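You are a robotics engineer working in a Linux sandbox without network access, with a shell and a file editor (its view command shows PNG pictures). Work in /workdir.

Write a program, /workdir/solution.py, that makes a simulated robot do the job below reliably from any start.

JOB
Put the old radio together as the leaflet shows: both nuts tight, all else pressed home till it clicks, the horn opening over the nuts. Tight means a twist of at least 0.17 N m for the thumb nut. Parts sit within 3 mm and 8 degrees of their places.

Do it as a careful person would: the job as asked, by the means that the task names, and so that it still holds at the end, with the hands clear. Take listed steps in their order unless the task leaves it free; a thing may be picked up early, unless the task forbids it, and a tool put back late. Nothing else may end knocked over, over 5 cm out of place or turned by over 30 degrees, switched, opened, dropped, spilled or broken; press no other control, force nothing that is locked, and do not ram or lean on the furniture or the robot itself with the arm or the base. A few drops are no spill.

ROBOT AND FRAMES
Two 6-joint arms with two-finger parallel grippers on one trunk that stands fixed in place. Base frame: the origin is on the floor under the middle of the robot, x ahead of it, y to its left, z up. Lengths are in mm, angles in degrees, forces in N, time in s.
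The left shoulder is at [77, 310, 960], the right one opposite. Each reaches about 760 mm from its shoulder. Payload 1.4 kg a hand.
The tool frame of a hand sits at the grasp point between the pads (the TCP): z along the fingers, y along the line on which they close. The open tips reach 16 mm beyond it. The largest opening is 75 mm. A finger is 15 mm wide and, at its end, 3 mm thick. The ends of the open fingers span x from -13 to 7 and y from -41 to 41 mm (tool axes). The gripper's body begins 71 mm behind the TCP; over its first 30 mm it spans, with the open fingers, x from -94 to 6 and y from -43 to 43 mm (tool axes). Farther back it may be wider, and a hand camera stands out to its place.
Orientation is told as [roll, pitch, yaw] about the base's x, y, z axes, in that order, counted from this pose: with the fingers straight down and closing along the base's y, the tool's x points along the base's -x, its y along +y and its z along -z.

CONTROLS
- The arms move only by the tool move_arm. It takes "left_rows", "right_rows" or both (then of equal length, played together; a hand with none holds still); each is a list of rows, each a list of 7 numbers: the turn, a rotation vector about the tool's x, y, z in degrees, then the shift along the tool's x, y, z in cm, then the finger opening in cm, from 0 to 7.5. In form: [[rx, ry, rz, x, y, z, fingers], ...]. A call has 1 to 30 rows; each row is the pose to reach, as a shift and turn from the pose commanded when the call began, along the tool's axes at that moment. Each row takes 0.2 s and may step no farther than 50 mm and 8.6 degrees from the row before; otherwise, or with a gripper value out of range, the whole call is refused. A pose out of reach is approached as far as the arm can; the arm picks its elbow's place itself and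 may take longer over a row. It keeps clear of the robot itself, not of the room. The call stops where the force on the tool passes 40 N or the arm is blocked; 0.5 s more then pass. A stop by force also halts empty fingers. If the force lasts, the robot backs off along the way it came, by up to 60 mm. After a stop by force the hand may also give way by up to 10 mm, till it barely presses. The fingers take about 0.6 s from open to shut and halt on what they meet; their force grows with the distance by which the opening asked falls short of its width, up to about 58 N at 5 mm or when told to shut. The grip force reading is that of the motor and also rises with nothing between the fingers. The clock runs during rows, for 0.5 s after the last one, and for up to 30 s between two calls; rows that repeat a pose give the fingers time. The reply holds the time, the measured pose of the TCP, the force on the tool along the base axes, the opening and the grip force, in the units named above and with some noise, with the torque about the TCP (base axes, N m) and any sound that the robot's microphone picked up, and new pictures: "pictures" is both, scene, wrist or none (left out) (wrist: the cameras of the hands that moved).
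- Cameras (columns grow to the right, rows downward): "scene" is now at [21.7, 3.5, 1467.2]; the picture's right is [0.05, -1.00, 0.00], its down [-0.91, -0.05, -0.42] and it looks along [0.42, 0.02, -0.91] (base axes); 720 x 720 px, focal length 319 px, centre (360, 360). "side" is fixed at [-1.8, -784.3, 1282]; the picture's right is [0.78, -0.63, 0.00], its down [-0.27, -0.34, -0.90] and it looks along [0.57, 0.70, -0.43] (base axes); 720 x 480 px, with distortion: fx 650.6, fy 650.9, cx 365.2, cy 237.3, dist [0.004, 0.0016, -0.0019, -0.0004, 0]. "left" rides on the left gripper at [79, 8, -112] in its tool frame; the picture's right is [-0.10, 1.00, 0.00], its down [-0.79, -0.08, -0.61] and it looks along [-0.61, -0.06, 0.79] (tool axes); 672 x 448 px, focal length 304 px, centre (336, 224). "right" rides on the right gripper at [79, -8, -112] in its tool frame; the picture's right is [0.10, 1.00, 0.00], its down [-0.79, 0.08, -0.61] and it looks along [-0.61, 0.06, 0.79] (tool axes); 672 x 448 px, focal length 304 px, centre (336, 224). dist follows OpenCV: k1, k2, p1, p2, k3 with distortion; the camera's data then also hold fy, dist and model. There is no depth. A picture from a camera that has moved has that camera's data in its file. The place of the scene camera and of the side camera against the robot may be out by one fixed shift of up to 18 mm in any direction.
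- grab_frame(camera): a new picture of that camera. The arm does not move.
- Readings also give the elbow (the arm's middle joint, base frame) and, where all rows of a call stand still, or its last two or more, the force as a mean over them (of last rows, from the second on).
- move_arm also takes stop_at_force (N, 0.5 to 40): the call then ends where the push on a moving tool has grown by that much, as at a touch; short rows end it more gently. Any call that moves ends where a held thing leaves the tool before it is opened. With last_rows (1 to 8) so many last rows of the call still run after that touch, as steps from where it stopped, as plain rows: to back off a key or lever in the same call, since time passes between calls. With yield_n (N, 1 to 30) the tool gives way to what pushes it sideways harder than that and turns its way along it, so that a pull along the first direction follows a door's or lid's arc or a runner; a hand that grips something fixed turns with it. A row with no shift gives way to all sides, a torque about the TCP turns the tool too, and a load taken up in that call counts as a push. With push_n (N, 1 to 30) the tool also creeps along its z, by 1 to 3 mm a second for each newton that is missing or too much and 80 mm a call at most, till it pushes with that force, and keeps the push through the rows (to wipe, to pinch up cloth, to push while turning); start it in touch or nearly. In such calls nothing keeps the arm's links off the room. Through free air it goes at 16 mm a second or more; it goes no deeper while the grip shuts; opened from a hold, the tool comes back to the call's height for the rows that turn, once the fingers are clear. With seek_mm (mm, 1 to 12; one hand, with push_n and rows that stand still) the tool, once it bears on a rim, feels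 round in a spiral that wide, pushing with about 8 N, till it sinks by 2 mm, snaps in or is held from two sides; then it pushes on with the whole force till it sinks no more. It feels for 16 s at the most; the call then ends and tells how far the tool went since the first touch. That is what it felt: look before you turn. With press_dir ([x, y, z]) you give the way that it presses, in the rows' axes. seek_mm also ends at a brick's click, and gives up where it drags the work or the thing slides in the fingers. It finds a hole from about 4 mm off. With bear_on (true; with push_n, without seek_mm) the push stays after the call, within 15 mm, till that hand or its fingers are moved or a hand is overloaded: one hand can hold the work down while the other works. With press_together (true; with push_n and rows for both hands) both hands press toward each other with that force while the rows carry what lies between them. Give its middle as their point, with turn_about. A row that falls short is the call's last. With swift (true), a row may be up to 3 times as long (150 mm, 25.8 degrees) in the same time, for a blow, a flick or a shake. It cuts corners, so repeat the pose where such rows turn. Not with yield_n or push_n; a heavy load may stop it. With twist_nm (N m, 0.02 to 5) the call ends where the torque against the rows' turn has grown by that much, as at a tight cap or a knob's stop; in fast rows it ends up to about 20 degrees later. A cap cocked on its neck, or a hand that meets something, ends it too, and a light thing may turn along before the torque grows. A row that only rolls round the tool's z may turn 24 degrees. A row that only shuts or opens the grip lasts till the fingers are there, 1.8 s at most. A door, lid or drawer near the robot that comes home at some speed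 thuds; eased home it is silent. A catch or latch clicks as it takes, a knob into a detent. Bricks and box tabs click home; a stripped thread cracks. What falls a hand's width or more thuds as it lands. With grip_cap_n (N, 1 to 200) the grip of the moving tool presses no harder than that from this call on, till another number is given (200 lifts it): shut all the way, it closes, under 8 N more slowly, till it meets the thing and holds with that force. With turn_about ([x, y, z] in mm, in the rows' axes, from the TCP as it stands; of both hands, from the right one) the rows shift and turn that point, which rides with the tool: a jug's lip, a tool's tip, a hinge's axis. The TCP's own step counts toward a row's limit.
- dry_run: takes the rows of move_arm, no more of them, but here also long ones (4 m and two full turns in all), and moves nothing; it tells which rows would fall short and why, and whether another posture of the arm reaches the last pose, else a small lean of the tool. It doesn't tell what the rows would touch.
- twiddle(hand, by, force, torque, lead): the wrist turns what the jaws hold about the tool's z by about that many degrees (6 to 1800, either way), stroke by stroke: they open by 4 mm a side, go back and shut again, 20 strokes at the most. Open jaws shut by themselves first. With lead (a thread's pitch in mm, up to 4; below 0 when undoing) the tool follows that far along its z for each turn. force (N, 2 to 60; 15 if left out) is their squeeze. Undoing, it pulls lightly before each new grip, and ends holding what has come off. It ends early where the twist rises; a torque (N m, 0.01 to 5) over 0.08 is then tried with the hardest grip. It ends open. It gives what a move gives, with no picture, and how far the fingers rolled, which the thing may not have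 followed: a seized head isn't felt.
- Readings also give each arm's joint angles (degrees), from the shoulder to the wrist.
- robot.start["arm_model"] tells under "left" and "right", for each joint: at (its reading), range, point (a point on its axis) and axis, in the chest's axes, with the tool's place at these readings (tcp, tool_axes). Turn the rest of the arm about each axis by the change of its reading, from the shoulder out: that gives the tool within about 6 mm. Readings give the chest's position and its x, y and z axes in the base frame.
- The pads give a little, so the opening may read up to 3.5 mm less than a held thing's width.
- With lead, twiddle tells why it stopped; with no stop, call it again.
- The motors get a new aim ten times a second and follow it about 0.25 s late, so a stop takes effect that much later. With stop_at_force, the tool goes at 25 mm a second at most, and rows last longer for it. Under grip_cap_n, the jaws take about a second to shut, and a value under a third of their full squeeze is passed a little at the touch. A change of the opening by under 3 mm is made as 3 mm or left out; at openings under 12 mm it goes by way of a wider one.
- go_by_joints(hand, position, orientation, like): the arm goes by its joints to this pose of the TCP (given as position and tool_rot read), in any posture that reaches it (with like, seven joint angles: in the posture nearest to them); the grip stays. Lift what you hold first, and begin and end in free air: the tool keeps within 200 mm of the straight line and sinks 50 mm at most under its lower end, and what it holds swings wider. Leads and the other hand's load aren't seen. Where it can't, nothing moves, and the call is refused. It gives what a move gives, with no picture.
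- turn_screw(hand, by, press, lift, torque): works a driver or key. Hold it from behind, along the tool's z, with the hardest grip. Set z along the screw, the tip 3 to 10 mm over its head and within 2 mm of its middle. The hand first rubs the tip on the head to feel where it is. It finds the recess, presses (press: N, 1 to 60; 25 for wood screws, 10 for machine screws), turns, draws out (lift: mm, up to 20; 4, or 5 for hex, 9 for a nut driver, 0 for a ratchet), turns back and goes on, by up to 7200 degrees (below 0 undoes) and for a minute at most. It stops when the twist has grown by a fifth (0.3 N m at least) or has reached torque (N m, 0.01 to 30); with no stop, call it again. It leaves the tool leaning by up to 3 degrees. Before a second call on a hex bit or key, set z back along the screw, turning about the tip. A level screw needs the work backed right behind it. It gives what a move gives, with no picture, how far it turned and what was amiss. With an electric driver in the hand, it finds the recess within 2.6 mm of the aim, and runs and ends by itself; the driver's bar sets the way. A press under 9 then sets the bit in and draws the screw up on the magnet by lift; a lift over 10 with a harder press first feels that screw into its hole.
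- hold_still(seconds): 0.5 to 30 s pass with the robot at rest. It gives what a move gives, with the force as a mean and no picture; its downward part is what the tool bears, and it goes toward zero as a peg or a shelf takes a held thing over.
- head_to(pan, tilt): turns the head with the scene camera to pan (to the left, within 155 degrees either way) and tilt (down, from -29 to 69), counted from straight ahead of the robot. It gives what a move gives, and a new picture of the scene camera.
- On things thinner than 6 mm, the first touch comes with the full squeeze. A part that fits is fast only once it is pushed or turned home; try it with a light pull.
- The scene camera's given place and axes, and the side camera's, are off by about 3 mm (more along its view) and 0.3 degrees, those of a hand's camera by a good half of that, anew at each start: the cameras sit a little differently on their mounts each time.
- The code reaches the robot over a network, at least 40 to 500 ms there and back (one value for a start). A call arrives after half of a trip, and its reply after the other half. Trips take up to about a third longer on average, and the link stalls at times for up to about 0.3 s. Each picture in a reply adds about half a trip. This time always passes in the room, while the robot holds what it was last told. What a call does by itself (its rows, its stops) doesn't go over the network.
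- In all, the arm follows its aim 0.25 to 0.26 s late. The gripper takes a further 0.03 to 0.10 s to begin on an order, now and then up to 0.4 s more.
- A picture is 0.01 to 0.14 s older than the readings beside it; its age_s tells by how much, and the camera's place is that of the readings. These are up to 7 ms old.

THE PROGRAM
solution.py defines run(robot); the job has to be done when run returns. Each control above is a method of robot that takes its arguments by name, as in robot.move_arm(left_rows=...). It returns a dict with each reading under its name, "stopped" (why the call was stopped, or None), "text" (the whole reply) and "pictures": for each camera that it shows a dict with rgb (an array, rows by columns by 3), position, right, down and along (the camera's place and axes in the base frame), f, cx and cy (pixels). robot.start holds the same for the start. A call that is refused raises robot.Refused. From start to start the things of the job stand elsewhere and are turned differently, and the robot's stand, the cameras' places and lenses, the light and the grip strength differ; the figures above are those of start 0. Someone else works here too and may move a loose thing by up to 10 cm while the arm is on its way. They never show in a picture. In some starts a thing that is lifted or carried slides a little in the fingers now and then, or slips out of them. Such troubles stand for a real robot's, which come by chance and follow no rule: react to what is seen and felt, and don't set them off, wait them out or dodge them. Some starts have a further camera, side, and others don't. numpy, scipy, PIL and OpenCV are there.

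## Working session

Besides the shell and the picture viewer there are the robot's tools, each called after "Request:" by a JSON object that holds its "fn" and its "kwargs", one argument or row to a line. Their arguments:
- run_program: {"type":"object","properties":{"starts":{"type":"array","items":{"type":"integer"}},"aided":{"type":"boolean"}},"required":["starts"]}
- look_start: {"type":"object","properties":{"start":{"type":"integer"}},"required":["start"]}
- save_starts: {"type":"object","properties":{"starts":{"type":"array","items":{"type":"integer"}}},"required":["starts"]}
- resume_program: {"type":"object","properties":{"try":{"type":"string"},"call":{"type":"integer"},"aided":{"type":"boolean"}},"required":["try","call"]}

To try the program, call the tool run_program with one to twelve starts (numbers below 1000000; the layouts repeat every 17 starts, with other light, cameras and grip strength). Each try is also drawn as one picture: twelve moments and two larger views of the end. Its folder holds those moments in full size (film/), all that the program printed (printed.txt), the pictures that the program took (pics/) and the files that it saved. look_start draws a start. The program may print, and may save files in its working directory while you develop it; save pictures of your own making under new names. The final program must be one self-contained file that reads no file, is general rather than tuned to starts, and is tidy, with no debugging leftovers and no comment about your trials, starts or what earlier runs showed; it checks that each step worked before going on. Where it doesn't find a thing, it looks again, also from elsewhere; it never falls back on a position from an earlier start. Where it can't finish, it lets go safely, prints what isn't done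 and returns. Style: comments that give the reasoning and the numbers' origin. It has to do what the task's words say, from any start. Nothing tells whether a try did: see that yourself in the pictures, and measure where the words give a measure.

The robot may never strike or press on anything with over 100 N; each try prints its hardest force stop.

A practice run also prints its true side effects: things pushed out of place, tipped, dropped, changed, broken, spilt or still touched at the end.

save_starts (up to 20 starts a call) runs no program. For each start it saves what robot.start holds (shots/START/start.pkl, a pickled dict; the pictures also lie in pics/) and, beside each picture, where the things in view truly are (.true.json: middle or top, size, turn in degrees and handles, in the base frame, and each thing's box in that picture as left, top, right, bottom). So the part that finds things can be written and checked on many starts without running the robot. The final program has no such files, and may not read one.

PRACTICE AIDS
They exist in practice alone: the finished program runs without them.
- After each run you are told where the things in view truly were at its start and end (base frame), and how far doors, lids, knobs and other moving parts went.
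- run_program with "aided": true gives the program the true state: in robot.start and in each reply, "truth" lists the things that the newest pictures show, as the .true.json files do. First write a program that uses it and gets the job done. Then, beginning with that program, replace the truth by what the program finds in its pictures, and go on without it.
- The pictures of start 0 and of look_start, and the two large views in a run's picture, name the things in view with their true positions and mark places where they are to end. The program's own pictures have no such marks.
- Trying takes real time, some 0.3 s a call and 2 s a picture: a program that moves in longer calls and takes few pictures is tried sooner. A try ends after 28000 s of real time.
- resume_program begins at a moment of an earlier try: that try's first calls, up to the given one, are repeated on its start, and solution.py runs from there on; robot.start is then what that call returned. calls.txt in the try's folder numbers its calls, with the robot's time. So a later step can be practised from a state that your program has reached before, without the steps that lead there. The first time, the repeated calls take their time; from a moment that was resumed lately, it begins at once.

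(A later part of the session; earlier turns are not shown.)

```bash
cd /workdir; cat src/g_work.py | head -480
```

```text
# ---------------------------------------------------------------------------------------------
# The work.
# ---------------------------------------------------------------------------------------------

# A part finds its hole from a good mm off, and the cameras aim about as well. So it is tried at
# the points of a honeycomb round the aim, the nearest first.
SPOTS = np.vstack([(0, 0)] + [
    radius * carry(turn(Z, first + np.array([0, 180, 60, 240, 120, 300])), X)[:, :2]
    for radius, first in ((1.7, 0), (2.9, 30), (3.4, 0))])
# It hovers this far over the rim and is sent this far past it.
HOVER, PLUNGE = 3, 8.5
# A nut bites 6.5 mm above its seat and goes down by 1 mm a turn. It needs 0.17 N m, and the
# wrist's friction may add some tenths to the reading.
THREAD, TIGHT = 6.5, 0.45
# A part is given up after so many setbacks.
PATIENCE = 12
# A picture that shows nothing of use may leave a fit without data, which is a setback as well.
TROUBLES = (Setback, ValueError, IndexError, cv2.error)


class Worker:
    def __init__(self, robot):
        self.robot, self.bench = robot, Bench()
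        self.arms = [Arm(robot, "left"), Arm(robot, "right")]
        self.planner = Planner(self.bench, self.arms)
        # The bench as the working hand last saw it, and where the other watches the horn from.
        self.near, self.posts = self.bench, []

    # ----- Getting ready

    def get_ready(self):
        for arm in self.arms:
            # The hands start high above the table and only draw farther off.
            arm.travel(np.linspace(arm.q, arm.parked, 30))
        for pan, tilt in [(0, 56), (0, 45), (15, 62), (-15, 62)]:
            picture = self.robot.head_to(pan=pan, tilt=tilt)["pictures"]["scene"]
            if self.bench.first_sight(picture):
                break
        else:
            raise Setback("the cabinet is not to be seen")
        self.bench.survey(picture)
        TRACE("survey", self.bench, picture)
        for arm in self.arms:
            self.calibrate(arm)

    def viewpoints(self, arm, centre, nearest, farthest, aside=0, askance=0, count=3000):
        """Joint angles, well clear of everything, at which the hand's camera looks at `centre`.

        aside:   how many mm to the left or right of it they may look instead.
        askance: how many degrees to a side of the picture it may show.
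        Gives also by how many degrees each line of sight slants.
        """
        yaw, tilt, lean, aside, askance, far = self.planner.random.uniform(
            (-130, -70, -35, -aside, -askance, nearest), (130, 40, 35, aside, askance, farthest),
            (count, 6)).T
        tools = turn(Z, yaw) @ turn(Y, tilt) @ turn(X, lean) @ FINGERS_DOWN
        # Off the picture's middle, by 18 degrees or to one side, the fingers do not hide it.
        sight = carry(tools @ turn(Y, -20 - 0.6 * np.abs(askance)) @ turn(X, askance), Z)
        tools[:, :3, 3] = (centre + np.outer(aside, Y) - sight * far[:, None]
                           - carry(tools, arm.mount[:3, 3]))
        q, slant = arm.joints(tools), angle(sight, -Z)
        some = (arm.slack(q) > 8) & (slant < 60 + np.abs(askance) / 3)
        centres, radii = arm.balls(q[some], 75)
        some[some] = self.bench.clearance(centres, radii + 20) > 20
        return q[some], slant[some]

    def calibrate(self, arm):
        """Finds the joints' offsets and the camera's seat from views of the cabinet."""
        bench, sightings = self.bench, []
        views = self.viewpoints(arm, bench.cabinet[:3, 3], 220, 340, 80)[0]
        # The task's figures: joints up to 6 degrees off, the head camera up to 18 mm, a hand's
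        # camera about 2 mm and 0.2 degrees. Play and sag blur each view by 0.15 degrees, 0.7 mm.
        spread, start = np.repeat([3.0, 12, 2, 0.2], (6, 3, 3, 3)), arm.errors.copy()
        blur = np.diag(np.repeat([0.15, 0.7], 3) ** 2)

        def miss(errors, q, camera):
            off = inv(arm.camera(q, errors)) @ camera
            return np.concatenate([turn_of(off), off[..., :3, 3]], -1)

        def misses(errors):
            return np.concatenate([(errors - start) / spread] + [
                root @ miss(errors, q, camera) for q, camera, root in sightings])

        unsure = np.diag(spread ** 2)
        for _ in range(min(16, len(views))):
            slopes = np.stack([miss(arm.errors + 0.1 * step, views, arm.camera(views)) / 0.1
                               for step in np.eye(15)], -1)
            doubts = slopes @ unsure @ np.swapaxes(slopes, 1, 2)
            # The view that tells the most is next, if it is not far to go.
            k = np.argmax(np.linalg.slogdet(doubts + blur)[1] - np.abs(views - arm.q).max(1) / 60)
            goal, views = views[k], np.delete(views, k, 0)
            degrees = np.clip(2 * np.sqrt(np.diag(doubts[k])[:3].max()), 0.6, 4.5)
            try:
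                self.go(arm, goal, spare=5 * degrees)
            except Setback:
                continue
            view = bench.look(arm)
            T, found, weight = bench.find_cabinet(view, arm, degrees)
            TRACE("calibration", view, CABINET, T, found, degrees)
            if found > 0.62:
                root = np.linalg.inv(np.linalg.cholesky(np.linalg.inv(weight) + blur))
                sightings.append((arm.q, bench.cabinet @ inv(T) @ view.T, root))
                solution = least_squares(misses, arm.errors, loss="soft_l1", f_scale=2)
                arm.errors, unsure = solution.x, np.linalg.inv(solution.jac.T @ solution.jac)
                TRACE("errors", arm, solution.fun[15:])
            if len(sightings) == 7:
                return
        if len(sightings) < 4:
            raise Setback(f"the {arm.name} hand's camera does not find the cabinet")

    # ----- Moving

    def go(self, arm, goal, spare=0):
        """Takes the arm through free air to these joint angles, with the other out of the way."""
        if not self.planner.other(arm).held:
            self.park(self.planner.other(arm))
        if arm.slack(goal) < -3:
            raise Setback("it is out of reach")
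        if not arm.travel(self.planner.route(arm, goal, spare)):
            arm.mind_load()
            raise Setback("the arm was stopped on its way")

    def park(self, arm):
        if not arm.away and not arm.travel(self.planner.route(arm, arm.parked)):
            raise Setback("the arm was stopped on its way back")

    @staticmethod
    def edge_along(arm, way):
        """Shifts the hand by `way`, or by as much of it as is within reach."""
        path = arm.joints(line(arm.tool(), shift(way) @ arm.tool(), 4))
        some = np.logical_and.accumulate(arm.slack(path) > min(-3, arm.slack(arm.q) - 1))
        if some.any():
            arm.travel(path[some], 0.4)

    # ----- Finding

    def survey(self, afresh=False):
        for arm in self.arms:
            self.park(arm)
        for thing in self.bench.things * afresh:
            thing.T = thing.known = None
        picture = self.robot.grab_frame(camera="scene")["pictures"]["scene"]
        self.bench.survey(picture)
        TRACE("survey", self.bench, picture)

    def look_at(self, point, far, slant=0, thing=None):
        """A view of a point from about so far off and so aslant, by the hand better placed for it."""
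        best, marks = (np.inf, None, None), point + grid((-8, 8), (-8, 8), [3])
        for arm in self.arms:
            views, slants = self.viewpoints(arm, point, far - 20, far + 30)
            costs = (np.abs(slants - slant) / 12 + np.abs(views - arm.q).max(1) / 50
                     - arm.side * point[1] / 200)
            if thing and len(views):
                costs += 4 * self.bench.hidden(marks, arm.camera(views)[:, :3, 3], thing).mean(1)
            if len(views) and costs.min() < best[0]:
                best = (costs.min(), arm, views[costs.argmin()])
        _, arm, goal = best
        if arm is None:
            raise Setback("no hand's camera gets a view of it")
        self.go(arm, goal)
        return arm, self.bench.look(arm)

    def inspect(self, thing):
        """Takes a close look at a thing and its neighbours. Tells whether it is really there."""
        shape, neighbours = thing.kind.shape, self.bench.neighbours(thing, 45)
        # From straight above brass glares, a tall thing hides its foot and a fallen one does not
        # show which side is up.
        steep = shape.high[2] * thing.T[2, 2] < 70 and thing.lost is None
        for slant in (22, 45) if steep else (45, 22):
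            arm, view = self.look_at(thing.middle, 195 + 1.2 * shape.radius, slant, thing)
            for other in neighbours:
                self.bench.find_loose(view, arm, other, False)
            if self.bench.find_loose(view, arm, thing, True):
                for other in neighbours:
                    if other.T is not other.known and clash(shape, thing.T, other.kind.shape, other.T):
                        other.T = None
                return True
        return False

    def suspects(self, thing, just_laid):
        """Poses in which a thing may lie, the likeliest first. It looks about as more are wanted."""
        bench = self.bench
        if just_laid:
            yield thing.T
        for _ in range(3):
            self.survey()
            poses = [T for T in (thing.T, thing.known) if T is not None]
            if thing.lost is not None:
                poses += [shift(point) @ thing.kind.rests[0] for point in bench.news]
                poses.sort(key=lambda T: np.linalg.norm(T[:3, 3] - thing.lost))
            yield from poses[:4]
        # The hands' cameras see behind what the head's cannot.
        points = bench.cabinet[:2, 3] + grid((40, -160), (0, 300, -300))
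        for x, y in points if thing.lost is None else [thing.lost[:2], *points]:
            try:
                view = self.look_at(np.array([x, y, bench.table]), 330)[1]
            except Setback:
                continue
            thing.T = None
            bench.find_things(view, [thing])
            if thing.T is not None:
                yield thing.T

    def locate(self, thing, just_laid):
        """Makes sure where a thing lies now: someone may have moved it, or it may have fallen."""
        thing.mistakes = []
        for T in self.suspects(thing, just_laid):
            if all(np.linalg.norm(carry(T, thing.kind.shape.middle) - point) > 15 for point in thing.mistakes):
                thing.T = T
                if self.inspect(thing):
                    return
                thing.mistakes.append(thing.middle)
                thing.T, thing.known = None, None if thing.known is T else thing.known
        raise Setback("it is not to be found")

    # ----- Taking and laying down

    def grasp(self, move):
        bench, arm, thing, kind = self.bench, move.arm, move.thing, move.thing.kind
        width, grip, place = kind.widths[move.grip], kind.grips[move.grip], thing.place
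        thing.T, thing.known, thing.place, arm.gap = move.start, move.start, None, width + ROOM
        self.go(arm, arm.joints(move.start @ grip @ shift(-STAND_OFF * Z)))
        view = bench.look(arm)
        cabinet = None if place is None else bench.find_socket(view, arm, place[:3, 3])
        if cabinet is not None:
            thing.T = cabinet @ inv(bench.cabinet) @ move.start
        elif not bench.confirm(view, arm, thing):
            raise Mishap("it is not where it was")
        aim = thing.T @ grip
        TRACE("take", thing, inv(move.start @ grip) @ aim)
        # The joints' play swallows small corrections, so a poor arrival is made again from 12 mm.
        for back in (0.6 * STAND_OFF, 12):
            ran = arm.straight(aim @ shift(-back * Z), aim)
            off = inv(arm.tool()) @ aim
            TRACE("at grip", thing, off)
            # In free air the soft wrist ends up within 0.8 degrees of its aim.
            miss, free = np.linalg.norm(off[:3, 3] * (1, 0.5, 1)), np.linalg.norm(turn_of(off)) < 1.3
            if not (ran and free) or miss < 1.5:
                break
        if not (ran and free) or miss > 3.5:
            raise Setback("the fingers met something")
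        arm.fingers(0)
        TRACE("gripped", arm, thing, width)
        if not -5 < arm.opening - width < 4.5:
            arm.fingers(width + ROOM)
            raise Setback("the fingers did not close on it as they should")
        # The pads bring it to their middle and square to them; the rest of the miss remains.
        arm.anchor = arm.grip = shift(off[:3, 3] * (1, 0, 1)) @ turn(Y, turn_of(off)[1]) @ inv(grip)
        arm.held, arm.taken = thing, (thing.T, arm.tool())
        thing.T = thing.known = None

    def lift(self, arm):
        self.edge_along(arm, LIFT * Z)
        self.check_hold(arm)

    def check_hold(self, arm):
        """Looks how the part sits in the hand. Gives the view."""
        arm.mind_load()
        view = self.bench.look(arm)
        self.bench.find_held(view, arm)
        return view

    def lay_down(self, arm, end, planned):
        """Lays the held part at `end`. `planned` is the tool's pose for that if it has not slid."""
        bench, thing = self.bench, arm.held
        self.go(arm, arm.joints(shift(LIFT * Z) @ planned))
        self.check_hold(arm)
        level, tool = bench.level(carry(end, thing.kind.shape.middle)), end @ inv(arm.grip)
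        q = arm.joints(tool)
        if arm.slack(q) < -2 or bench.clearance(*arm.balls(q, arm.opening + ROOM)) < -2:
            # It has slid too far for that, and is let go of where it first touches.
            lowest = carry(planned @ arm.grip, thing.kind.shape.points)[:, 2].min()
            tool = shift(max(level - lowest, -2) * Z) @ planned
        # The table's height is known to some 1.5 mm. The joints' friction may once pass for a touch.
        for _ in range(2):
            if arm.straight(shift(-1.5 * Z) @ tool, speed=0.25, free=False, stop_at_force=14):
                break
        TRACE("laid", arm, arm.part @ inv(end), arm.command - arm.q)
        self.let_go(arm, ROOM)
        thing.T = thing.known = end
        usual = any(angle(end[2, :3], rest[2, :3]) < 5 for rest in thing.kind.rests[:thing.kind.usual])
        thing.lost = None if usual else end[:3, 3]
        self.edge_along(arm, -STAND_OFF * arm.tool()[:3, 2])

    @staticmethod
    def let_go(arm, room):
        arm.fingers(arm.opening + 2 + room)
        arm.held = None

    def recover(self):
        """After a setback: lays down what is held, and draws the hands off."""
        for arm in self.arms:
            if arm.loaded:
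                self.lift(arm)
                self.lay_down(arm, *(self.planner.resting_place(arm) or arm.taken))
                continue
            if arm.held:
                arm.held.lost = arm.part[:3, 3]
            if arm.gap == 0:
                self.let_go(arm, RELEASE)
            if self.bench.clearance(*arm.balls(arm.q, arm.opening)) < 15:
                self.edge_along(arm, -STAND_OFF * arm.tool()[:3, 2])

    # ----- Fitting

    @staticmethod
    def dip(arm, seat, rim, spot, depth):
        """Brings the held part over its seat, `spot` beside it, and lowers it past the rim."""
        part, wrist = arm.part, arm.links(arm.q)[1]
        ahead = unit((seat[:3, 3] - wrist[:3, 3]) * (1, 1, 0))
        # A part that misses is swept ahead as the wrist folds, so it starts a little short.
        over = shift((spot[0] - 0.5) * ahead + spot[1] * np.cross(Z, ahead) + (rim + HOVER) * Z) @ seat
        # The swing joint has 2 mm of backlash, so it always comes in from the same side.
        aside = shift(3 * unit(np.cross(Z, seat[:3, 3] - arm.base))) @ over
        raised = shift(max(over[2, 3] - part[2, 3], 0) * Z) @ part
        poses = [line(part, raised, 3), line(raised, aside, 3, 2), [aside], line(aside, over, 1.5), [over]]
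        if depth:
            poses += [line(over, shift(-(HOVER + depth) * Z) @ over, 2)]
        path = arm.reaching(np.concatenate(poses) @ inv(arm.grip))
        if not arm.follow(np.vstack([path, path[-1]]), free=not depth):
            arm.mind_load()
            raise Setback("the hand was stopped over the seat")

    def watch_posts(self, arm, at):
        """Two poses of the other arm from which its camera sees the held horn's plug and `at`."""
        bench, other = self.bench, self.planner.other(arm)
        views = self.viewpoints(other, at + 15 * Z, 200, 360, askance=40, count=40000)[0]
        views = views[self.planner.apart(other, *other.balls(views, 75)) > 40][:400]
        if len(views) < 2:
            raise Setback("the other hand gets no view of its place")
        other.fingers(75)
        cameras, view = other.camera(views), bench.look(other)
        eyes, free = cameras[:, :3, 3], cv2.erode(view.free, np.ones((21, 21)))

        def shown(points):
            """Which of these points would lie in each picture, and not behind its own fingers."""
            pixels = view.project(carry(view.T @ inv(cameras), points))[0]
            return view.at(free, pixels.reshape(-1, 2)).reshape(len(views), -1) > 0

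        # Lines of sight to the near half of the socket's rim and to the plug above it.
        toward = unit((eyes - at) * (1, 1, 0))
        marks = np.stack([at + 27 * carry(turn(Z, degrees), toward) + height * Z
                          for degrees in (-80, 0, 80) for height in (4, 25, 45)], 1)
        clear = shown(marks) & ~bench.hidden(marks, eyes)
        clear &= self.planner.apart(other, sight_lines(marks, eyes), 0) > 1
        # The neck and the bell's rim tell how it leans.
        whole = shown(carry(arm.part, HORN.shape.hoops[::3, :3])).mean(1) + shown(carry(arm.part, HORN.shape.creases[::9, :3])).mean(1)
        costs = (6 * (~clear).mean(1) + 1.5 * (2 - whole) + np.linalg.norm(eyes - at, axis=1) / 150
                 + np.abs(angle(eyes - at, Z) - 55) / 25)
        # Depth comes from the angle between the two.
        pairs = (costs[:, None] + costs + np.abs(views[:, None] - views).max(2) / 100
                 + 60 / (1 + np.minimum(angle(eyes[:, None] - at, eyes - at), 60)))
        pair = list(np.unravel_index(pairs.argmin(), pairs.shape))
        TRACE("posts", len(views), pairs.min(), (eyes - at)[pair].tolist(), clear[pair].mean(1), whole[pair])
        return list(views[pair])

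    def find_place(self, view, arm, place):
        """The cabinet's pose as this hand sees it at a part's place. It may have been nudged."""
        self.near = copy.copy(self.bench)
        self.near.cabinet = self.bench.find_socket(view, arm, place[:3, 3])
        if self.near.cabinet is None:
            raise Setback("its place is not to be seen")
        return self.near.cabinet

    def sight(self, arm, place, touching=False):
        """The poses of the held part's seat and of that part, as a camera sees them together."""
        bench, other = self.bench, self.planner.other(arm)
        arm.mind_load()
        if arm.held.kind is not HORN:
            view = bench.look(arm) if touching else self.check_hold(arm)
            return self.find_place(view, arm, place) @ place, arm.part
        # The horn's bell hides plug and socket from the hand that holds it.
        socket, views = carry(bench.cabinet, (*place[:2, 3], 0)), []
        self.posts, other.gap = self.posts[::-1] or self.watch_posts(arm, socket), 75
        for post in self.posts:
            if np.abs(other.q - post).max() > 2:
                self.go(other, post)
            view = bench.look(other)
            view.hide_balls(*arm.balls(arm.q, arm.opening))
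            cabinet = self.find_place(bench.without(view, arm), other, place)
            view = bench.without(view, other, HORN.shape, shift(socket + 5 * Z - HORN.shape.middle))
            view.T = bench.cabinet @ inv(cabinet) @ view.T
            views.append(view)
        part = bench.find_horn(views, arm)
        if part is None:
            raise Setback("its plug is not to be seen")
        self.near = bench
        return bench.cabinet @ place, part

    def line_up(self, arm, place, rim):
        """Brings the held part just over its place. Gives that place as the hand sees it."""
        for _ in range(4):
            seat, part = self.sight(arm, place)
            arm.grip = inv(arm.tool()) @ part
            if arm.held.kind.round:
                # Only its axis matters, so the hand need not turn about that.
                seat = pose(swing(part[:3, 2], seat[:3, 2])[:3, :3] @ part[:3, :3], seat[:3, 3])
            elif arm.held.kind is HORN:
                # Its plug is round, and 2 of the 8 degrees allowed spare the arm 10 mm of reach.
                seat = seat @ turn(Z, np.clip(turn_of(inv(seat) @ part)[2], -2, 2))
            miss = inv(shift((rim + HOVER) * Z) @ seat) @ part
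            TRACE("line up", arm, miss, inv(self.bench.cabinet @ place) @ seat)
            q = arm.joints(shift(np.outer((0, rim), Z)) @ seat @ inv(arm.grip))
            if self.near.clearance(*arm.balls(q, arm.opening)).min() < -4:
                raise Setback("it sits so in the fingers that they would hit the radio")
            if np.linalg.norm(miss[:3, 3] * (1, 1, 0.5)) < 3.5 and np.linalg.norm(turn_of(miss)) < 2:
                break
            self.dip(arm, seat, rim, (0, 0), 0)
        return seat

    def depth(self, arm, place, rim):
        """How far past the rim a camera sees the held part; 0 if it has gone down beside it."""
        seat, part = self.sight(arm, place, touching=True)
        arm.grip, (*aside, height) = inv(arm.tool()) @ part, (part - seat)[:3, 3]
        TRACE("seen", (part - seat)[:3, 3] - rim * Z)
        return (rim - height) * (np.linalg.norm(aside) < 4.5 and height > -4.5)

    def plug_in(self, arm, place, rim, gently):
        """Gets the held part into its hole or onto its pins and presses it down."""
        # On the rim a part seems up to 2.6 mm low, and a valve meets its springs 3 to 5 mm down.
        # The link has no click to vouch for it, but drops all of its 11 mm.
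        least = 6.5 if arm.held.kind is LINK else 2.9
        for spot in SPOTS:
            # A miss may shift it in the fingers, so it is lined up anew each time.
            seat = self.line_up(arm, place, rim)
            TRACE("lined up", self, arm, seat, np.any(spot))
            self.dip(arm, seat, rim, spot, PLUNGE)
            TRACE("dip", arm, seat, rim, spot)
            arm.bear(pose(seat[:3, :3], [*arm.part[:2, 3], max(seat[2, 3], arm.part[2, 3] - 5)]), 2.5)
            TRACE("light", arm, seat, rim, spot)
            # Even on the rim the readings sink by 2 to 5 mm as the arm gives, so a camera decides.
            if self.depth(arm, place, rim) > least:
                self.press_home(arm, pose(seat[:3, :3], [*arm.part[:2, 3], seat[2, 3]]), gently)
                if gently or "snap" in arm.heard or self.depth(arm, place, rim) > least:
                    return
            self.dip(arm, seat, rim, (0, 0), 0)
        raise Setback("it did not find its hole")

    @staticmethod
    def press_home(arm, seat, gently):
        """Pushes with 5 N, or harder and harder till it clicks; the task names up to 30 N."""
        aim, upright = seat, seat @ inv(arm.grip)
        for force in range(5, 6 if gently else 36, 2):
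            if "snap" in arm.heard or not arm.bear(aim, force):
                break
            TRACE("push", arm, seat, force)
            # It clicks only if it stands within 2 or 3 degrees of upright. So the hand gives way
            # to the couple on it, and makes up for drifting sideways as the wrist winds up.
            seat = turn(arm.couple(force), 1, seat[:3, 3]) @ seat
            drift = (arm.strained - upright)[:3, 3] * (1, 1, 0)
            aim = pose(seat[:3, :3], aim[:3, 3] - 0.7 * drift)
        for force in (3, 0):
            arm.bear(seat, force)
        TRACE("push", arm, seat, 0)

    def stroke(self, arm, thing, nut, grip):
        """The tool's poses, degree by degree, that turn a nut as far clockwise as there is room."""
        tools = nut @ turn(Z, -np.arange(181)) @ grip
        q = arm.joints(tools[::5])
        free = (arm.slack(q) > -1) & (self.near.clearance(*arm.balls(q, 25), thing) > -1)
        # Whole eighths of a turn, so that the fingers meet its flats again.
        span = 5 * (np.argmin(np.r_[free, False]) - 1) // 45 * 45
        if span < 45:
            raise Setback("the hand has no room to turn it")
        return tools[:span + 1]

    def start_nut(self, arm, place, rim):
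        """Sets the held nut on its stud and turns it till the thread has taken it."""
        for spot in SPOTS[:9]:
            seat = self.line_up(arm, place, rim)
            TRACE("lined up", self, arm, seat, np.any(spot))
            self.dip(arm, seat, rim, spot, 3)
            nut = pose(seat[:3, :3], arm.part[:3, 3])
            tools = self.stroke(arm, arm.held, nut, inv(arm.grip))
            arm.bear(nut, 4.5)
            TRACE("push", arm, seat, 4.5)
            path = arm.paced(arm.joints(tools), 0.9)
            for rows in np.array_split(path, 2):
```

```bash
cd /workdir; sed -n 480,670p src/g_work.py; cat dev/x6.py
```

```text
            for rows in np.array_split(path, 2):
                arm.aim = rows[-1]
                arm.play(arm.wound(rows, -4.5 * Z))
            TRACE("push", arm, seat, "turned", len(tools))
            # A nut that has bitten follows a pull of 6 mm by some 2 mm, as the arm gives.
            before = arm.tool()
            arm.straight(shift(6 * Z) @ before, free=False)
            TRACE("push", arm, seat, "pulled", (arm.tool() - before)[2, 3])
            if (arm.tool() - before)[2, 3] < 3.8:
                arm.straight(before, free=False)
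                return len(tools)
            arm.travel(arm.joints(shift(7 * Z) @ tools[::-1]), 0.9)
        raise Setback("it does not take to its thread")

    @staticmethod
    def wring(arm, tools, slow):
        """Turns a nut along a stroke, the first `slow` degrees step by step.

        Gives how far it went and whether it is tight.
        """
        path, at = arm.joints(tools), 0
        while at < len(path) - 1:
            if at < slow:
                at = min(at + 3, len(path) - 1)
                arm.follow(path[[at, at]], free=False)
            elif arm.travel(path[at:], free=False, twist_nm=0.15):
                at = len(path) - 1
            else:
                at = max(at, np.linalg.norm(turn_of(inv(tools) @ arm.tool()), axis=1).argmin())
                slow = at + 15
            TRACE("wring", at, arm, arm.torque, arm.reply[arm.name + "_ft_force"], arm.reply[arm.name + "_grasp_force"], arm.heard)
            if arm.torque[2] > TIGHT:
                return at, True
        return at, False

    def tighten(self, move):
        """Runs a nut down its stud, stroke by stroke, till two grips in a row find it tight."""
        bench, arm, thing = self.bench, move.arm, move.thing
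        place, grip, width = inv(bench.cabinet) @ move.end, NUT.grips[move.grip], NUT.widths[move.grip]
        arm.gap, phase, tight = width + RELEASE + 2, 0, 0
        self.go(arm, arm.joints(shift(LIFT * Z) @ move.end @ grip))
        for k in range(70):
            if k % 3 == 0 or phase:
                cabinet = self.find_place(bench.look(arm), arm, place)
            nut = shift(max(THREAD - thing.turned / 360, 0) * Z) @ cabinet @ place
            tools = self.stroke(arm, thing, nut, grip)
            arm.straight(shift(14 * Z) @ tools[phase], tools[phase], speed=0.4)
            arm.fingers(0)
            TRACE("regrip", k, arm, inv(bench.cabinet) @ cabinet, arm.reply[arm.name + "_ft_force"])
            gripped, empty = abs(arm.opening - width) < 4, arm.opening < 4
            went, felt = self.wring(arm, tools[phase:], 15 * bool(tight)) if gripped else (0, False)
            thing.turned, phase = thing.turned + went, (phase + went) % 45
            tight = felt * (1 + (tight and went < 20))
            arm.fingers(width + RELEASE + 2)
            self.edge_along(arm, 14 * Z)
            TRACE("nut", self, arm, thing, tight)
            if not gripped:
                thing.place = None if empty else thing.place
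                raise Setback("the fingers did not close on it as they should")
            if tight == 2:
                return
            back = shift(14 * Z) @ tools[:np.linalg.norm(turn_of(inv(tools) @ arm.tool()), axis=1).argmin() + 1]
            arm.travel(arm.joints(back[::-1]), 2.2, swift=True)
        raise Setback("it does not get tight")

    def fit_in(self, move, seated):
        """Sets the held part in its place, unless it is `seated` there already, and lets go.

        Tells whether it is home, or has yet to be turned or pressed in another grip.
        """
        bench, arm, thing, kind = self.bench, move.arm, move.thing, move.thing.kind
        place, rim = inv(bench.cabinet) @ move.end, DEPTHS[bench.things.index(thing)]
        tool = move.end @ kind.grips[move.grip]
        gently = kind in (LINK, NUT) or kind is HORN and not seated and tipping(arm, move.end, tool) > TIPPY
        arm.heard, self.posts = "", []
        if seated:
            self.press_home(arm, arm.taken[0], gently)
        else:
            self.lift(arm)
            self.go(arm, arm.joints(shift((rim + 14) * Z) @ tool))
            if kind is NUT:
                thing.turned = self.start_nut(arm, place, rim)
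            else:
                self.plug_in(arm, place, rim, gently)
        home = kind is LINK or kind is not NUT and "snap" in arm.heard
        # Round the horn there is room, and a finger that brushed it now would tip it.
        room, back = (ROOM, STAND_OFF) if kind is HORN else (RELEASE, 30)
        self.let_go(arm, room)
        thing.lost, thing.place = None, place
        self.edge_along(arm, back * (Z if kind is NUT else -arm.tool()[:3, 2]))
        TRACE("fitted", self, arm, thing)
        if home or gently:
            return home
        # Another grip may press it home. If that has failed too, it is taken out once more.
        if seated:
            thing.T, thing.known, thing.place = move.end, move.end, None
        raise Setback("it did not click")

    def stands_true(self, thing):
        """Whether a part that was left loose in its socket still stands within 5 degrees."""
        place, seat = thing.place, self.bench.cabinet @ thing.place
        thing.T, thing.known, thing.place = seat, seat, None
        if self.inspect(thing) and np.linalg.norm(turn_of(inv(seat) @ thing.T)) < 5:
            thing.T, thing.known, thing.place = None, None, place
        TRACE("stands", inv(seat) @ (seat if thing.T is None else thing.T))
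        return thing.place is not None

    def choose(self, thing, shunned):
        """The next move: of the thing itself, or of a neighbour that lies in its way."""
        planner, own = self.planner, shunned[thing.kind]
        if thing.place is not None:
            move = planner.seated_move(thing, own)
        else:
            moves = (planner.next_move(other, shunned[other.kind], thing) for other in planner.hindrances(thing))
            move = next(filter(None, moves), None) or planner.next_move(thing, own)
        if move is None:
            # What seems to be in the way may be a mistake.
            self.survey(afresh=True)
            raise Setback("no hand can take it as it lies")
        return move

    def mount(self, thing):
        """Gets one part from wherever it lies into its place. Tells whether that worked."""
        shunned, setbacks = {kind: np.zeros((2, len(kind.grips))) for kind in PARTS}, 0
        just_laid = False
        for _ in range(3 * PATIENCE):
            move = None
            try:
                self.recover()
                seated = thing.place is not None and (thing.kind is not HORN or self.stands_true(thing))
                if not seated:
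                    self.locate(thing, just_laid)
                elif setbacks:
                    self.survey()
                move, just_laid = self.choose(thing, shunned), False
                if seated and thing.kind is NUT:
                    self.tighten(move)
                    return True
                self.grasp(move)
                if not move.final:
                    self.lift(move.arm)
                    self.lay_down(move.arm, move.end, move.end @ move.thing.kind.grips[move.grip])
                    just_laid = True
                    continue
                if self.fit_in(move, seated):
                    return True
            except TROUBLES as setback:
                print(f"{thing.kind.name}: {setback}")
                TRACE("SETBACK", setback)
                blame = 0.25 if isinstance(setback, Mishap) else 1 if move else 3
                setbacks, just_laid = setbacks + blame, False
                if setbacks > PATIENCE:
                    break
                if move:
                    # The next try is to differ from this one.
                    grips = move.thing.kind.grips
                    off = inv(grips[move.grip]) @ grips
                    unlike = np.linalg.norm(off[:, :3, 3], axis=1) / 20 + np.linalg.norm(turn_of(off), axis=1) / 25
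                    shunned[move.thing.kind][self.arms.index(move.arm)] += 1.5 * blame * np.exp(-unlike)
        return False

    def stand_down(self):
        """Leaves both hands empty and clear of the table."""
        for _ in range(3):
            try:
                self.recover()
                for arm in self.arms:
                    self.park(arm)
                return
            except TROUBLES as setback:
                print(f"drawing back: {setback}")
                TRACE("SETBACK", setback)


def run(robot):
    worker, done = Worker(robot), 0
    try:
        worker.get_ready()
    except Setback as setback:
        print(setback)
    else:
        # The leaflet's order is kept, so a part that fails ends the work.
        while done < len(PARTS) and worker.mount(worker.bench.things[done]):
            done += 1
    if worker.bench.cabinet is not None:
        worker.stand_down()
    left = ", ".join(kind.name for kind in PARTS[done:])
    print(f"Not fitted: {left}." if left else "The radio is put together.")




def run(robot):
    w = Worker(Spy(robot))
    w.get_ready()
    keep_state(w, "ready")
    for n, thing in enumerate(w.bench.things[:12]):
        say("STEP", n, thing.kind.name)
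        say("RESULT", n, w.mount(thing))
    w.stand_down()
    w.survey()
```

Request:
{"fn": "run_program", "kwargs": {
  "starts": [59,60,48,49],
  "aided": false
}}

```text
start 59: the program ran to its end; ended at 1543 s after 720 calls; force stops 2, the hardest at 40 N; side effects: none; picture: runs/025_start59/film.png
truly, at the start (base frame, mm): radio cabinet middle [535.0, 10.0, 779.0], turned -90.0 degrees; brass link middle [373.0, 14.0, 749.0], turned -174.0 degrees; thumb nut middle [449.0, -330.0, 748.0], turned -177.0 degrees; thumb nut middle [363.0, -156.0, 748.0], turned -176.0 degrees; radio knob middle [352.0, -363.0, 751.0], turned 16.0 degrees; radio knob middle [412.0, -158.0, 751.0], turned 87.0 degrees; radio valve middle [424.0, 437.0, 757.0], turned 133.0 degrees; radio valve middle [395.0, -73.0, 757.0], turned -71.0 degrees; radio valve middle [360.0, 121.0, 757.0], turned -69.0 degrees; radio valve middle [571.0, 430.0, 757.0], turned 7.0 degrees; tuning coil middle [573.0, 311.0, 748.0], turned -90.0 degrees; tuning coil middle [340.0, 267.0, 748.0], turned 82.0 degrees; speaker horn middle [560.0, -384.0, 789.0], turned 158.0 degrees; coil holder middle [420.0, 295.0, 750.0], turned -90.0 degrees; radio leaflet middle [759.0, 261.0, 873.0], turned -90.0 degrees
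truly, at the end (base frame, mm): radio cabinet middle [534.0, 10.0, 779.0], turned -90.0 degrees; brass link middle [491.0, -108.0, 817.0], turned 90.0 degrees; thumb nut middle [491.0, -78.0, 819.0], turned -128.0 degrees; thumb nut middle [491.0, -136.0, 819.0], turned -87.0 degrees; radio knob middle [492.0, 45.0, 816.0], turned -11.0 degrees; radio knob middle [492.0, -20.0, 816.0], turned 114.0 degrees; radio valve middle [577.0, 143.0, 836.0], turned 104.0 degrees; radio valve middle [577.0, 84.0, 836.0], turned 179.0 degrees; radio valve middle [576.0, 25.0, 836.0], turned 154.0 degrees; radio valve middle [576.0, -36.0, 836.0], turned 154.0 degrees; tuning coil middle [493.0, 150.0, 831.0], turned 89.0 degrees; tuning coil middle [493.0, 102.0, 831.0], turned 89.0 degrees; speaker horn middle [579.0, -112.0, 893.0], turned -89.0 degrees; coil holder middle [420.0, 295.0, 750.0], turned -90.0 degrees
blue coil: the fingers did not close on it as they should
blue coil: the fingers did not close on it as they should

start 60: the program ran to its end; ended at 1844 s after 814 calls; force stops 0; side effects: none; picture: runs/025_start60/film.png
truly, at the start (base frame, mm): radio cabinet middle [534.0, -13.0, 779.0], turned -89.0 degrees; brass link middle [438.0, -306.0, 749.0], turned -132.0 degrees; thumb nut middle [400.0, 49.0, 748.0], turned 100.0 degrees; thumb nut middle [365.0, -28.0, 748.0], turned 162.0 degrees; radio knob middle [376.0, -121.0, 751.0], turned -45.0 degrees; radio knob middle [454.0, -408.0, 751.0], turned -45.0 degrees; radio valve middle [517.0, 345.0, 757.0], turned 146.0 degrees; radio valve middle [558.0, 262.0, 757.0], turned -99.0 degrees; radio valve middle [348.0, 286.0, 757.0], turned -107.0 degrees; radio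 valve middle [338.0, 134.0, 757.0], turned 165.0 degrees; tuning coil middle [448.0, 433.0, 748.0], turned 80.0 degrees; tuning coil middle [611.0, 260.0, 748.0], turned 57.0 degrees; speaker horn middle [585.0, -293.0, 841.0], turned -115.0 degrees; coil holder middle [420.0, 295.0, 750.0], turned -90.0 degrees; radio leaflet middle [749.0, 267.0, 873.0], turned -92.0 degrees
truly, at the end (base frame, mm): radio cabinet middle [533.0, -13.0, 779.0], turned -89.0 degrees; brass link middle [494.0, -131.0, 817.0], turned -89.0 degrees; thumb nut middle [493.0, -102.0, 819.0], turned 165.0 degrees; thumb nut middle [494.0, -160.0, 819.0], turned -158.0 degrees; radio knob middle [491.0, 21.0, 816.0], turned -28.0 degrees; radio knob middle [492.0, -44.0, 816.0], turned 94.0 degrees; radio valve middle [573.0, 122.0, 836.0], turned 94.0 degrees; radio valve middle [577.0, -58.0, 836.0], turned 158.0 degrees; radio valve middle [576.0, 3.0, 836.0], turned -163.0 degrees; radio valve middle [574.0, 63.0, 836.0], turned -151.0 degrees; tuning coil middle [488.0, 126.0, 831.0], turned 93.0 degrees; tuning coil middle [489.0, 78.0, 831.0], turned 91.0 degrees; speaker horn middle [582.0, -134.0, 893.0], turned -89.0 degrees; coil holder middle [425.0, 294.0, 750.0], turned -92.0 degrees
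red valve: it did not find its hole
gold valve: the fingers met something
silver valve: the fingers met something
silver valve: the fingers met something

start 48: the program ran to its end; ended at 1482 s after 680 calls; force stops 0; side effects: none; picture: runs/025_start48/film.png
truly, at the start (base frame, mm): radio cabinet middle [535.0, 60.0, 779.0], turned -90.0 degrees; brass link middle [466.0, -184.0, 749.0], turned -38.0 degrees; thumb nut middle [375.0, -333.0, 748.0], turned 59.0 degrees; thumb nut middle [361.0, 0.0, 748.0], turned 175.0 degrees; radio knob middle [368.0, 91.0, 751.0], turned -123.0 degrees; radio knob middle [363.0, -108.0, 751.0], turned 122.0 degrees; radio valve middle [607.0, 350.0, 756.0], turned -15.0 degrees; radio valve middle [488.0, 470.0, 757.0], turned 90.0 degrees; radio valve middle [367.0, 208.0, 757.0], turned -129.0 degrees; radio valve middle [600.0, 276.0, 756.0], turned -58.0 degrees; tuning coil middle [322.0, 324.0, 748.0], turned 76.0 degrees; tuning coil middle [517.0, 388.0, 748.0], turned 1.0 degrees; speaker horn middle [532.0, -257.0, 789.0], turned 27.0 degrees; coil holder middle [434.0, 338.0, 750.0], turned -78.0 degrees
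truly, at the end (base frame, mm): radio cabinet middle [534.0, 60.0, 779.0], turned -90.0 degrees; brass link middle [492.0, -58.0, 817.0], turned -91.0 degrees; thumb nut middle [492.0, -86.0, 819.0], turned 94.0 degrees; thumb nut middle [492.0, -28.0, 819.0], turned -164.0 degrees; radio knob middle [493.0, 95.0, 816.0], turned -124.0 degrees; radio knob middle [492.0, 30.0, 816.0], turned 143.0 degrees; radio valve middle [577.0, 194.0, 836.0], turned 60.0 degrees; radio valve middle [577.0, 135.0, 836.0], turned -165.0 degrees; radio valve middle [578.0, 75.0, 836.0], turned -165.0 degrees; radio valve middle [576.0, 15.0, 836.0], turned -116.0 degrees; tuning coil middle [493.0, 200.0, 831.0], turned 91.0 degrees; tuning coil middle [493.0, 152.0, 831.0], turned 89.0 degrees; speaker horn middle [580.0, -62.0, 893.0], turned -88.0 degrees; coil holder middle [435.0, 335.0, 750.0], turned -77.0 degrees
green coil: the fingers met something

start 49: the program ran to its end; ended at 1860 s after 710 calls; force stops 0; side effects: none; picture: runs/025_start49/film.png
truly, at the start (base frame, mm): radio cabinet middle [535.0, 60.0, 779.0], turned -90.0 degrees; brass link middle [587.0, -384.0, 749.0], turned -17.0 degrees; thumb nut middle [438.0, -345.0, 748.0], turned -46.0 degrees; thumb nut middle [374.0, -29.0, 748.0], turned 134.0 degrees; radio knob middle [347.0, 84.0, 751.0], turned -14.0 degrees; radio knob middle [338.0, -127.0, 751.0], turned -164.0 degrees; radio valve middle [594.0, 429.0, 757.0], turned -129.0 degrees; radio valve middle [459.0, 507.0, 757.0], turned -108.0 degrees; radio valve middle [373.0, 216.0, 757.0], turned 95.0 degrees; radio valve middle [536.0, 434.0, 757.0], turned 100.0 degrees; tuning coil middle [524.0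, 316.0, 748.0], turned -10.0 degrees; tuning coil middle [612.0, 303.0, 748.0], turned 55.0 degrees; speaker horn middle [478.0, -227.0, 789.0], turned 34.0 degrees; coil holder middle [420.0, 345.0, 750.0], turned -90.0 degrees; radio leaflet middle [754.0, 279.0, 873.0], turned -90.0 degrees
truly, at the end (base frame, mm): radio cabinet middle [534.0, 60.0, 779.0], turned -90.0 degrees; brass link middle [490.0, -56.0, 817.0], turned 90.0 degrees; thumb nut middle [491.0, -85.0, 819.0], turned 72.0 degrees; thumb nut middle [491.0, -27.0, 819.0], turned 127.0 degrees; radio knob middle [492.0, 96.0, 816.0], turned 46.0 degrees; radio knob middle [492.0, 31.0, 816.0], turned -52.0 degrees; radio valve middle [577.0, 194.0, 836.0], turned 134.0 degrees; radio valve middle [577.0, 135.0, 836.0], turned -165.0 degrees; radio valve middle [577.0, 76.0, 836.0], turned -153.0 degrees; radio valve middle [576.0, 15.0, 836.0], turned -166.0 degrees; tuning coil middle [493.0, 201.0, 831.0], turned 90.0 degrees; tuning coil middle [493.0, 153.0, 831.0], turned 89.0 degrees; speaker horn middle [579.0, -62.0, 893.0], turned -89.0 degrees; coil holder middle [420.0, 345.0, 750.0], turned -90.0 degrees
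horn: it slipped out of the fingers
```

```bash
cd /workdir; for s in 59 60 48 49; do echo == $s; grep -n -E "SETBACK|STOPPED|RESULT" runs/025_start$s/log.txt | cut -c1-220; done
```

```text
== 59
96: 124.0 RESULT 0 True
184: 383.4   call 177 STOPPED stopped in row 15 (right hand): the torque grew by the amount asked; the commanded pose is now the measured one
191: 390.8   call 183 STOPPED stopped in row 3 (right hand): the torque grew by the amount asked; the commanded pose is now the measured one
202: 406.5 RESULT 1 True
293: 679.8   call 298 STOPPED stopped in row 3 (right hand): the torque grew by the amount asked; the commanded pose is now the measured one
300: 690.0   call 304 STOPPED stopped in row 3 (right hand): the torque grew by the amount asked; the commanded pose is now the measured one
310: 708.4 RESULT 2 True
359: 780.5 RESULT 3 True
414: 845.0 RESULT 4 True
595:1076.3 RESULT 5 True
652:1150.9 RESULT 6 True
719:1244.4 RESULT 7 True
820:1376.6 RESULT 8 True
867:1434.0 RESULT 9 True
894:1452.8   call 621 STOPPED stopped in row 1 (left hand): the force on the tool passed its limit at 40 N (the readings are from after the stop); the commanded pose is now the measured one
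896:1453.3   SETBACK the fingers did not close on it as they should
933:1476.5   call 632 STOPPED stopped in row 1 (left hand): the force on the tool passed its limit at 40 N (the readings are from after the stop); the commanded pose is now the measured one
935:1477.0   SETBACK the fingers did not close on it as they should
1001:1543.5 RESULT 10 True
1143:1701.6 RESULT 11 True
== 60
93: 124.7 RESULT 0 True
173: 382.4   call 158 STOPPED stopped in row 4 (right hand): the torque grew by the amount asked; the commanded pose is now the measured one
180: 391.1   call 164 STOPPED stopped in row 3 (right hand): the torque grew by the amount asked; the commanded pose is now the measured one
190: 407.9 RESULT 1 True
289: 750.2   call 305 STOPPED stopped in row 3 (right hand): the torque grew by the amount asked; the commanded pose is now the measured one
296: 763.9   call 311 STOPPED stopped in row 3 (right hand): the torque grew by the amount asked; the commanded pose is now the measured one
305: 783.3 RESULT 2 True
359: 854.4 RESULT 3 True
429: 939.1 RESULT 4 True
704:1307.9   SETBACK it did not find its hole
765:1404.0 RESULT 5 True
850:1498.9 RESULT 6 True
869:1516.2   SETBACK the fingers met something
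915:1578.4 RESULT 7 True
941:1597.4   SETBACK the fingers met something
966:1615.4   SETBACK the fingers met something
1058:1741.8 RESULT 8 True
1116:1805.3 RESULT 9 True
1219:1916.7 RESULT 10 True
1308:2023.3 RESULT 11 True
== 48
136: 160.9 RESULT 0 True
212: 381.2   call 163 STOPPED stopped in row 11 (right hand): the torque grew by the amount asked; the commanded pose is now the measured one
225: 423.3   call 183 STOPPED stopped in row 3 (right hand): the torque grew by the amount asked; the commanded pose is now the measured one
232: 432.1   call 189 STOPPED stopped in row 3 (right hand): the torque grew by the amount asked; the commanded pose is now the measured one
243: 448.5 RESULT 1 True
323: 733.6   call 304 STOPPED stopped in row 3 (right hand): the torque grew by the amount asked; the commanded pose is now the measured one
330: 745.6   call 310 STOPPED stopped in row 3 (right hand): the torque grew by the amount asked; the commanded pose is now the measured one
341: 767.7 RESULT 2 True
448: 907.3 RESULT 3 True
506: 971.8 RESULT 4 True
564:1031.9 RESULT 5 True
625:1097.2 RESULT 6 True
683:1182.0 RESULT 7 True
772:1284.8 RESULT 8 True
811:1313.5   SETBACK the fingers met something
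882:1395.2 RESULT 9 True
975:1495.2 RESULT 10 True
1075:1602.4 RESULT 11 True
== 49
94: 135.8 RESULT 0 True
175: 405.4   call 157 STOPPED stopped in row 7 (right hand): the torque grew by the amount asked; the commanded pose is now the measured one
182: 417.2   call 163 STOPPED stopped in row 3 (right hand): the torque grew by the amount asked; the commanded pose is now the measured one
192: 436.2 RESULT 1 True
272: 731.9   call 271 STOPPED stopped in row 26 (right hand): the torque grew by the amount asked; the commanded pose is now the measured one
278: 749.5   call 280 STOPPED stopped in row 2 (right hand): the torque grew by the amount asked; the commanded pose is now the measured one
290: 777.8 RESULT 2 True
338: 858.8 RESULT 3 True
392: 929.7 RESULT 4 True
482:1028.2 RESULT 5 True
578:1129.5 RESULT 6 True
712:1386.7 RESULT 7 True
773:1467.7 RESULT 8 True
875:1572.1 RESULT 9 True
970:1680.0 RESULT 10 True
1089:1798.8   call 665 STOPPED stopped in row 3 (right hand): the held thing left the tool; the commanded pose is now the measured one
1090:1798.8   SETBACK it slipped out of the fingers
1186:1931.7 RESULT 11 True
```

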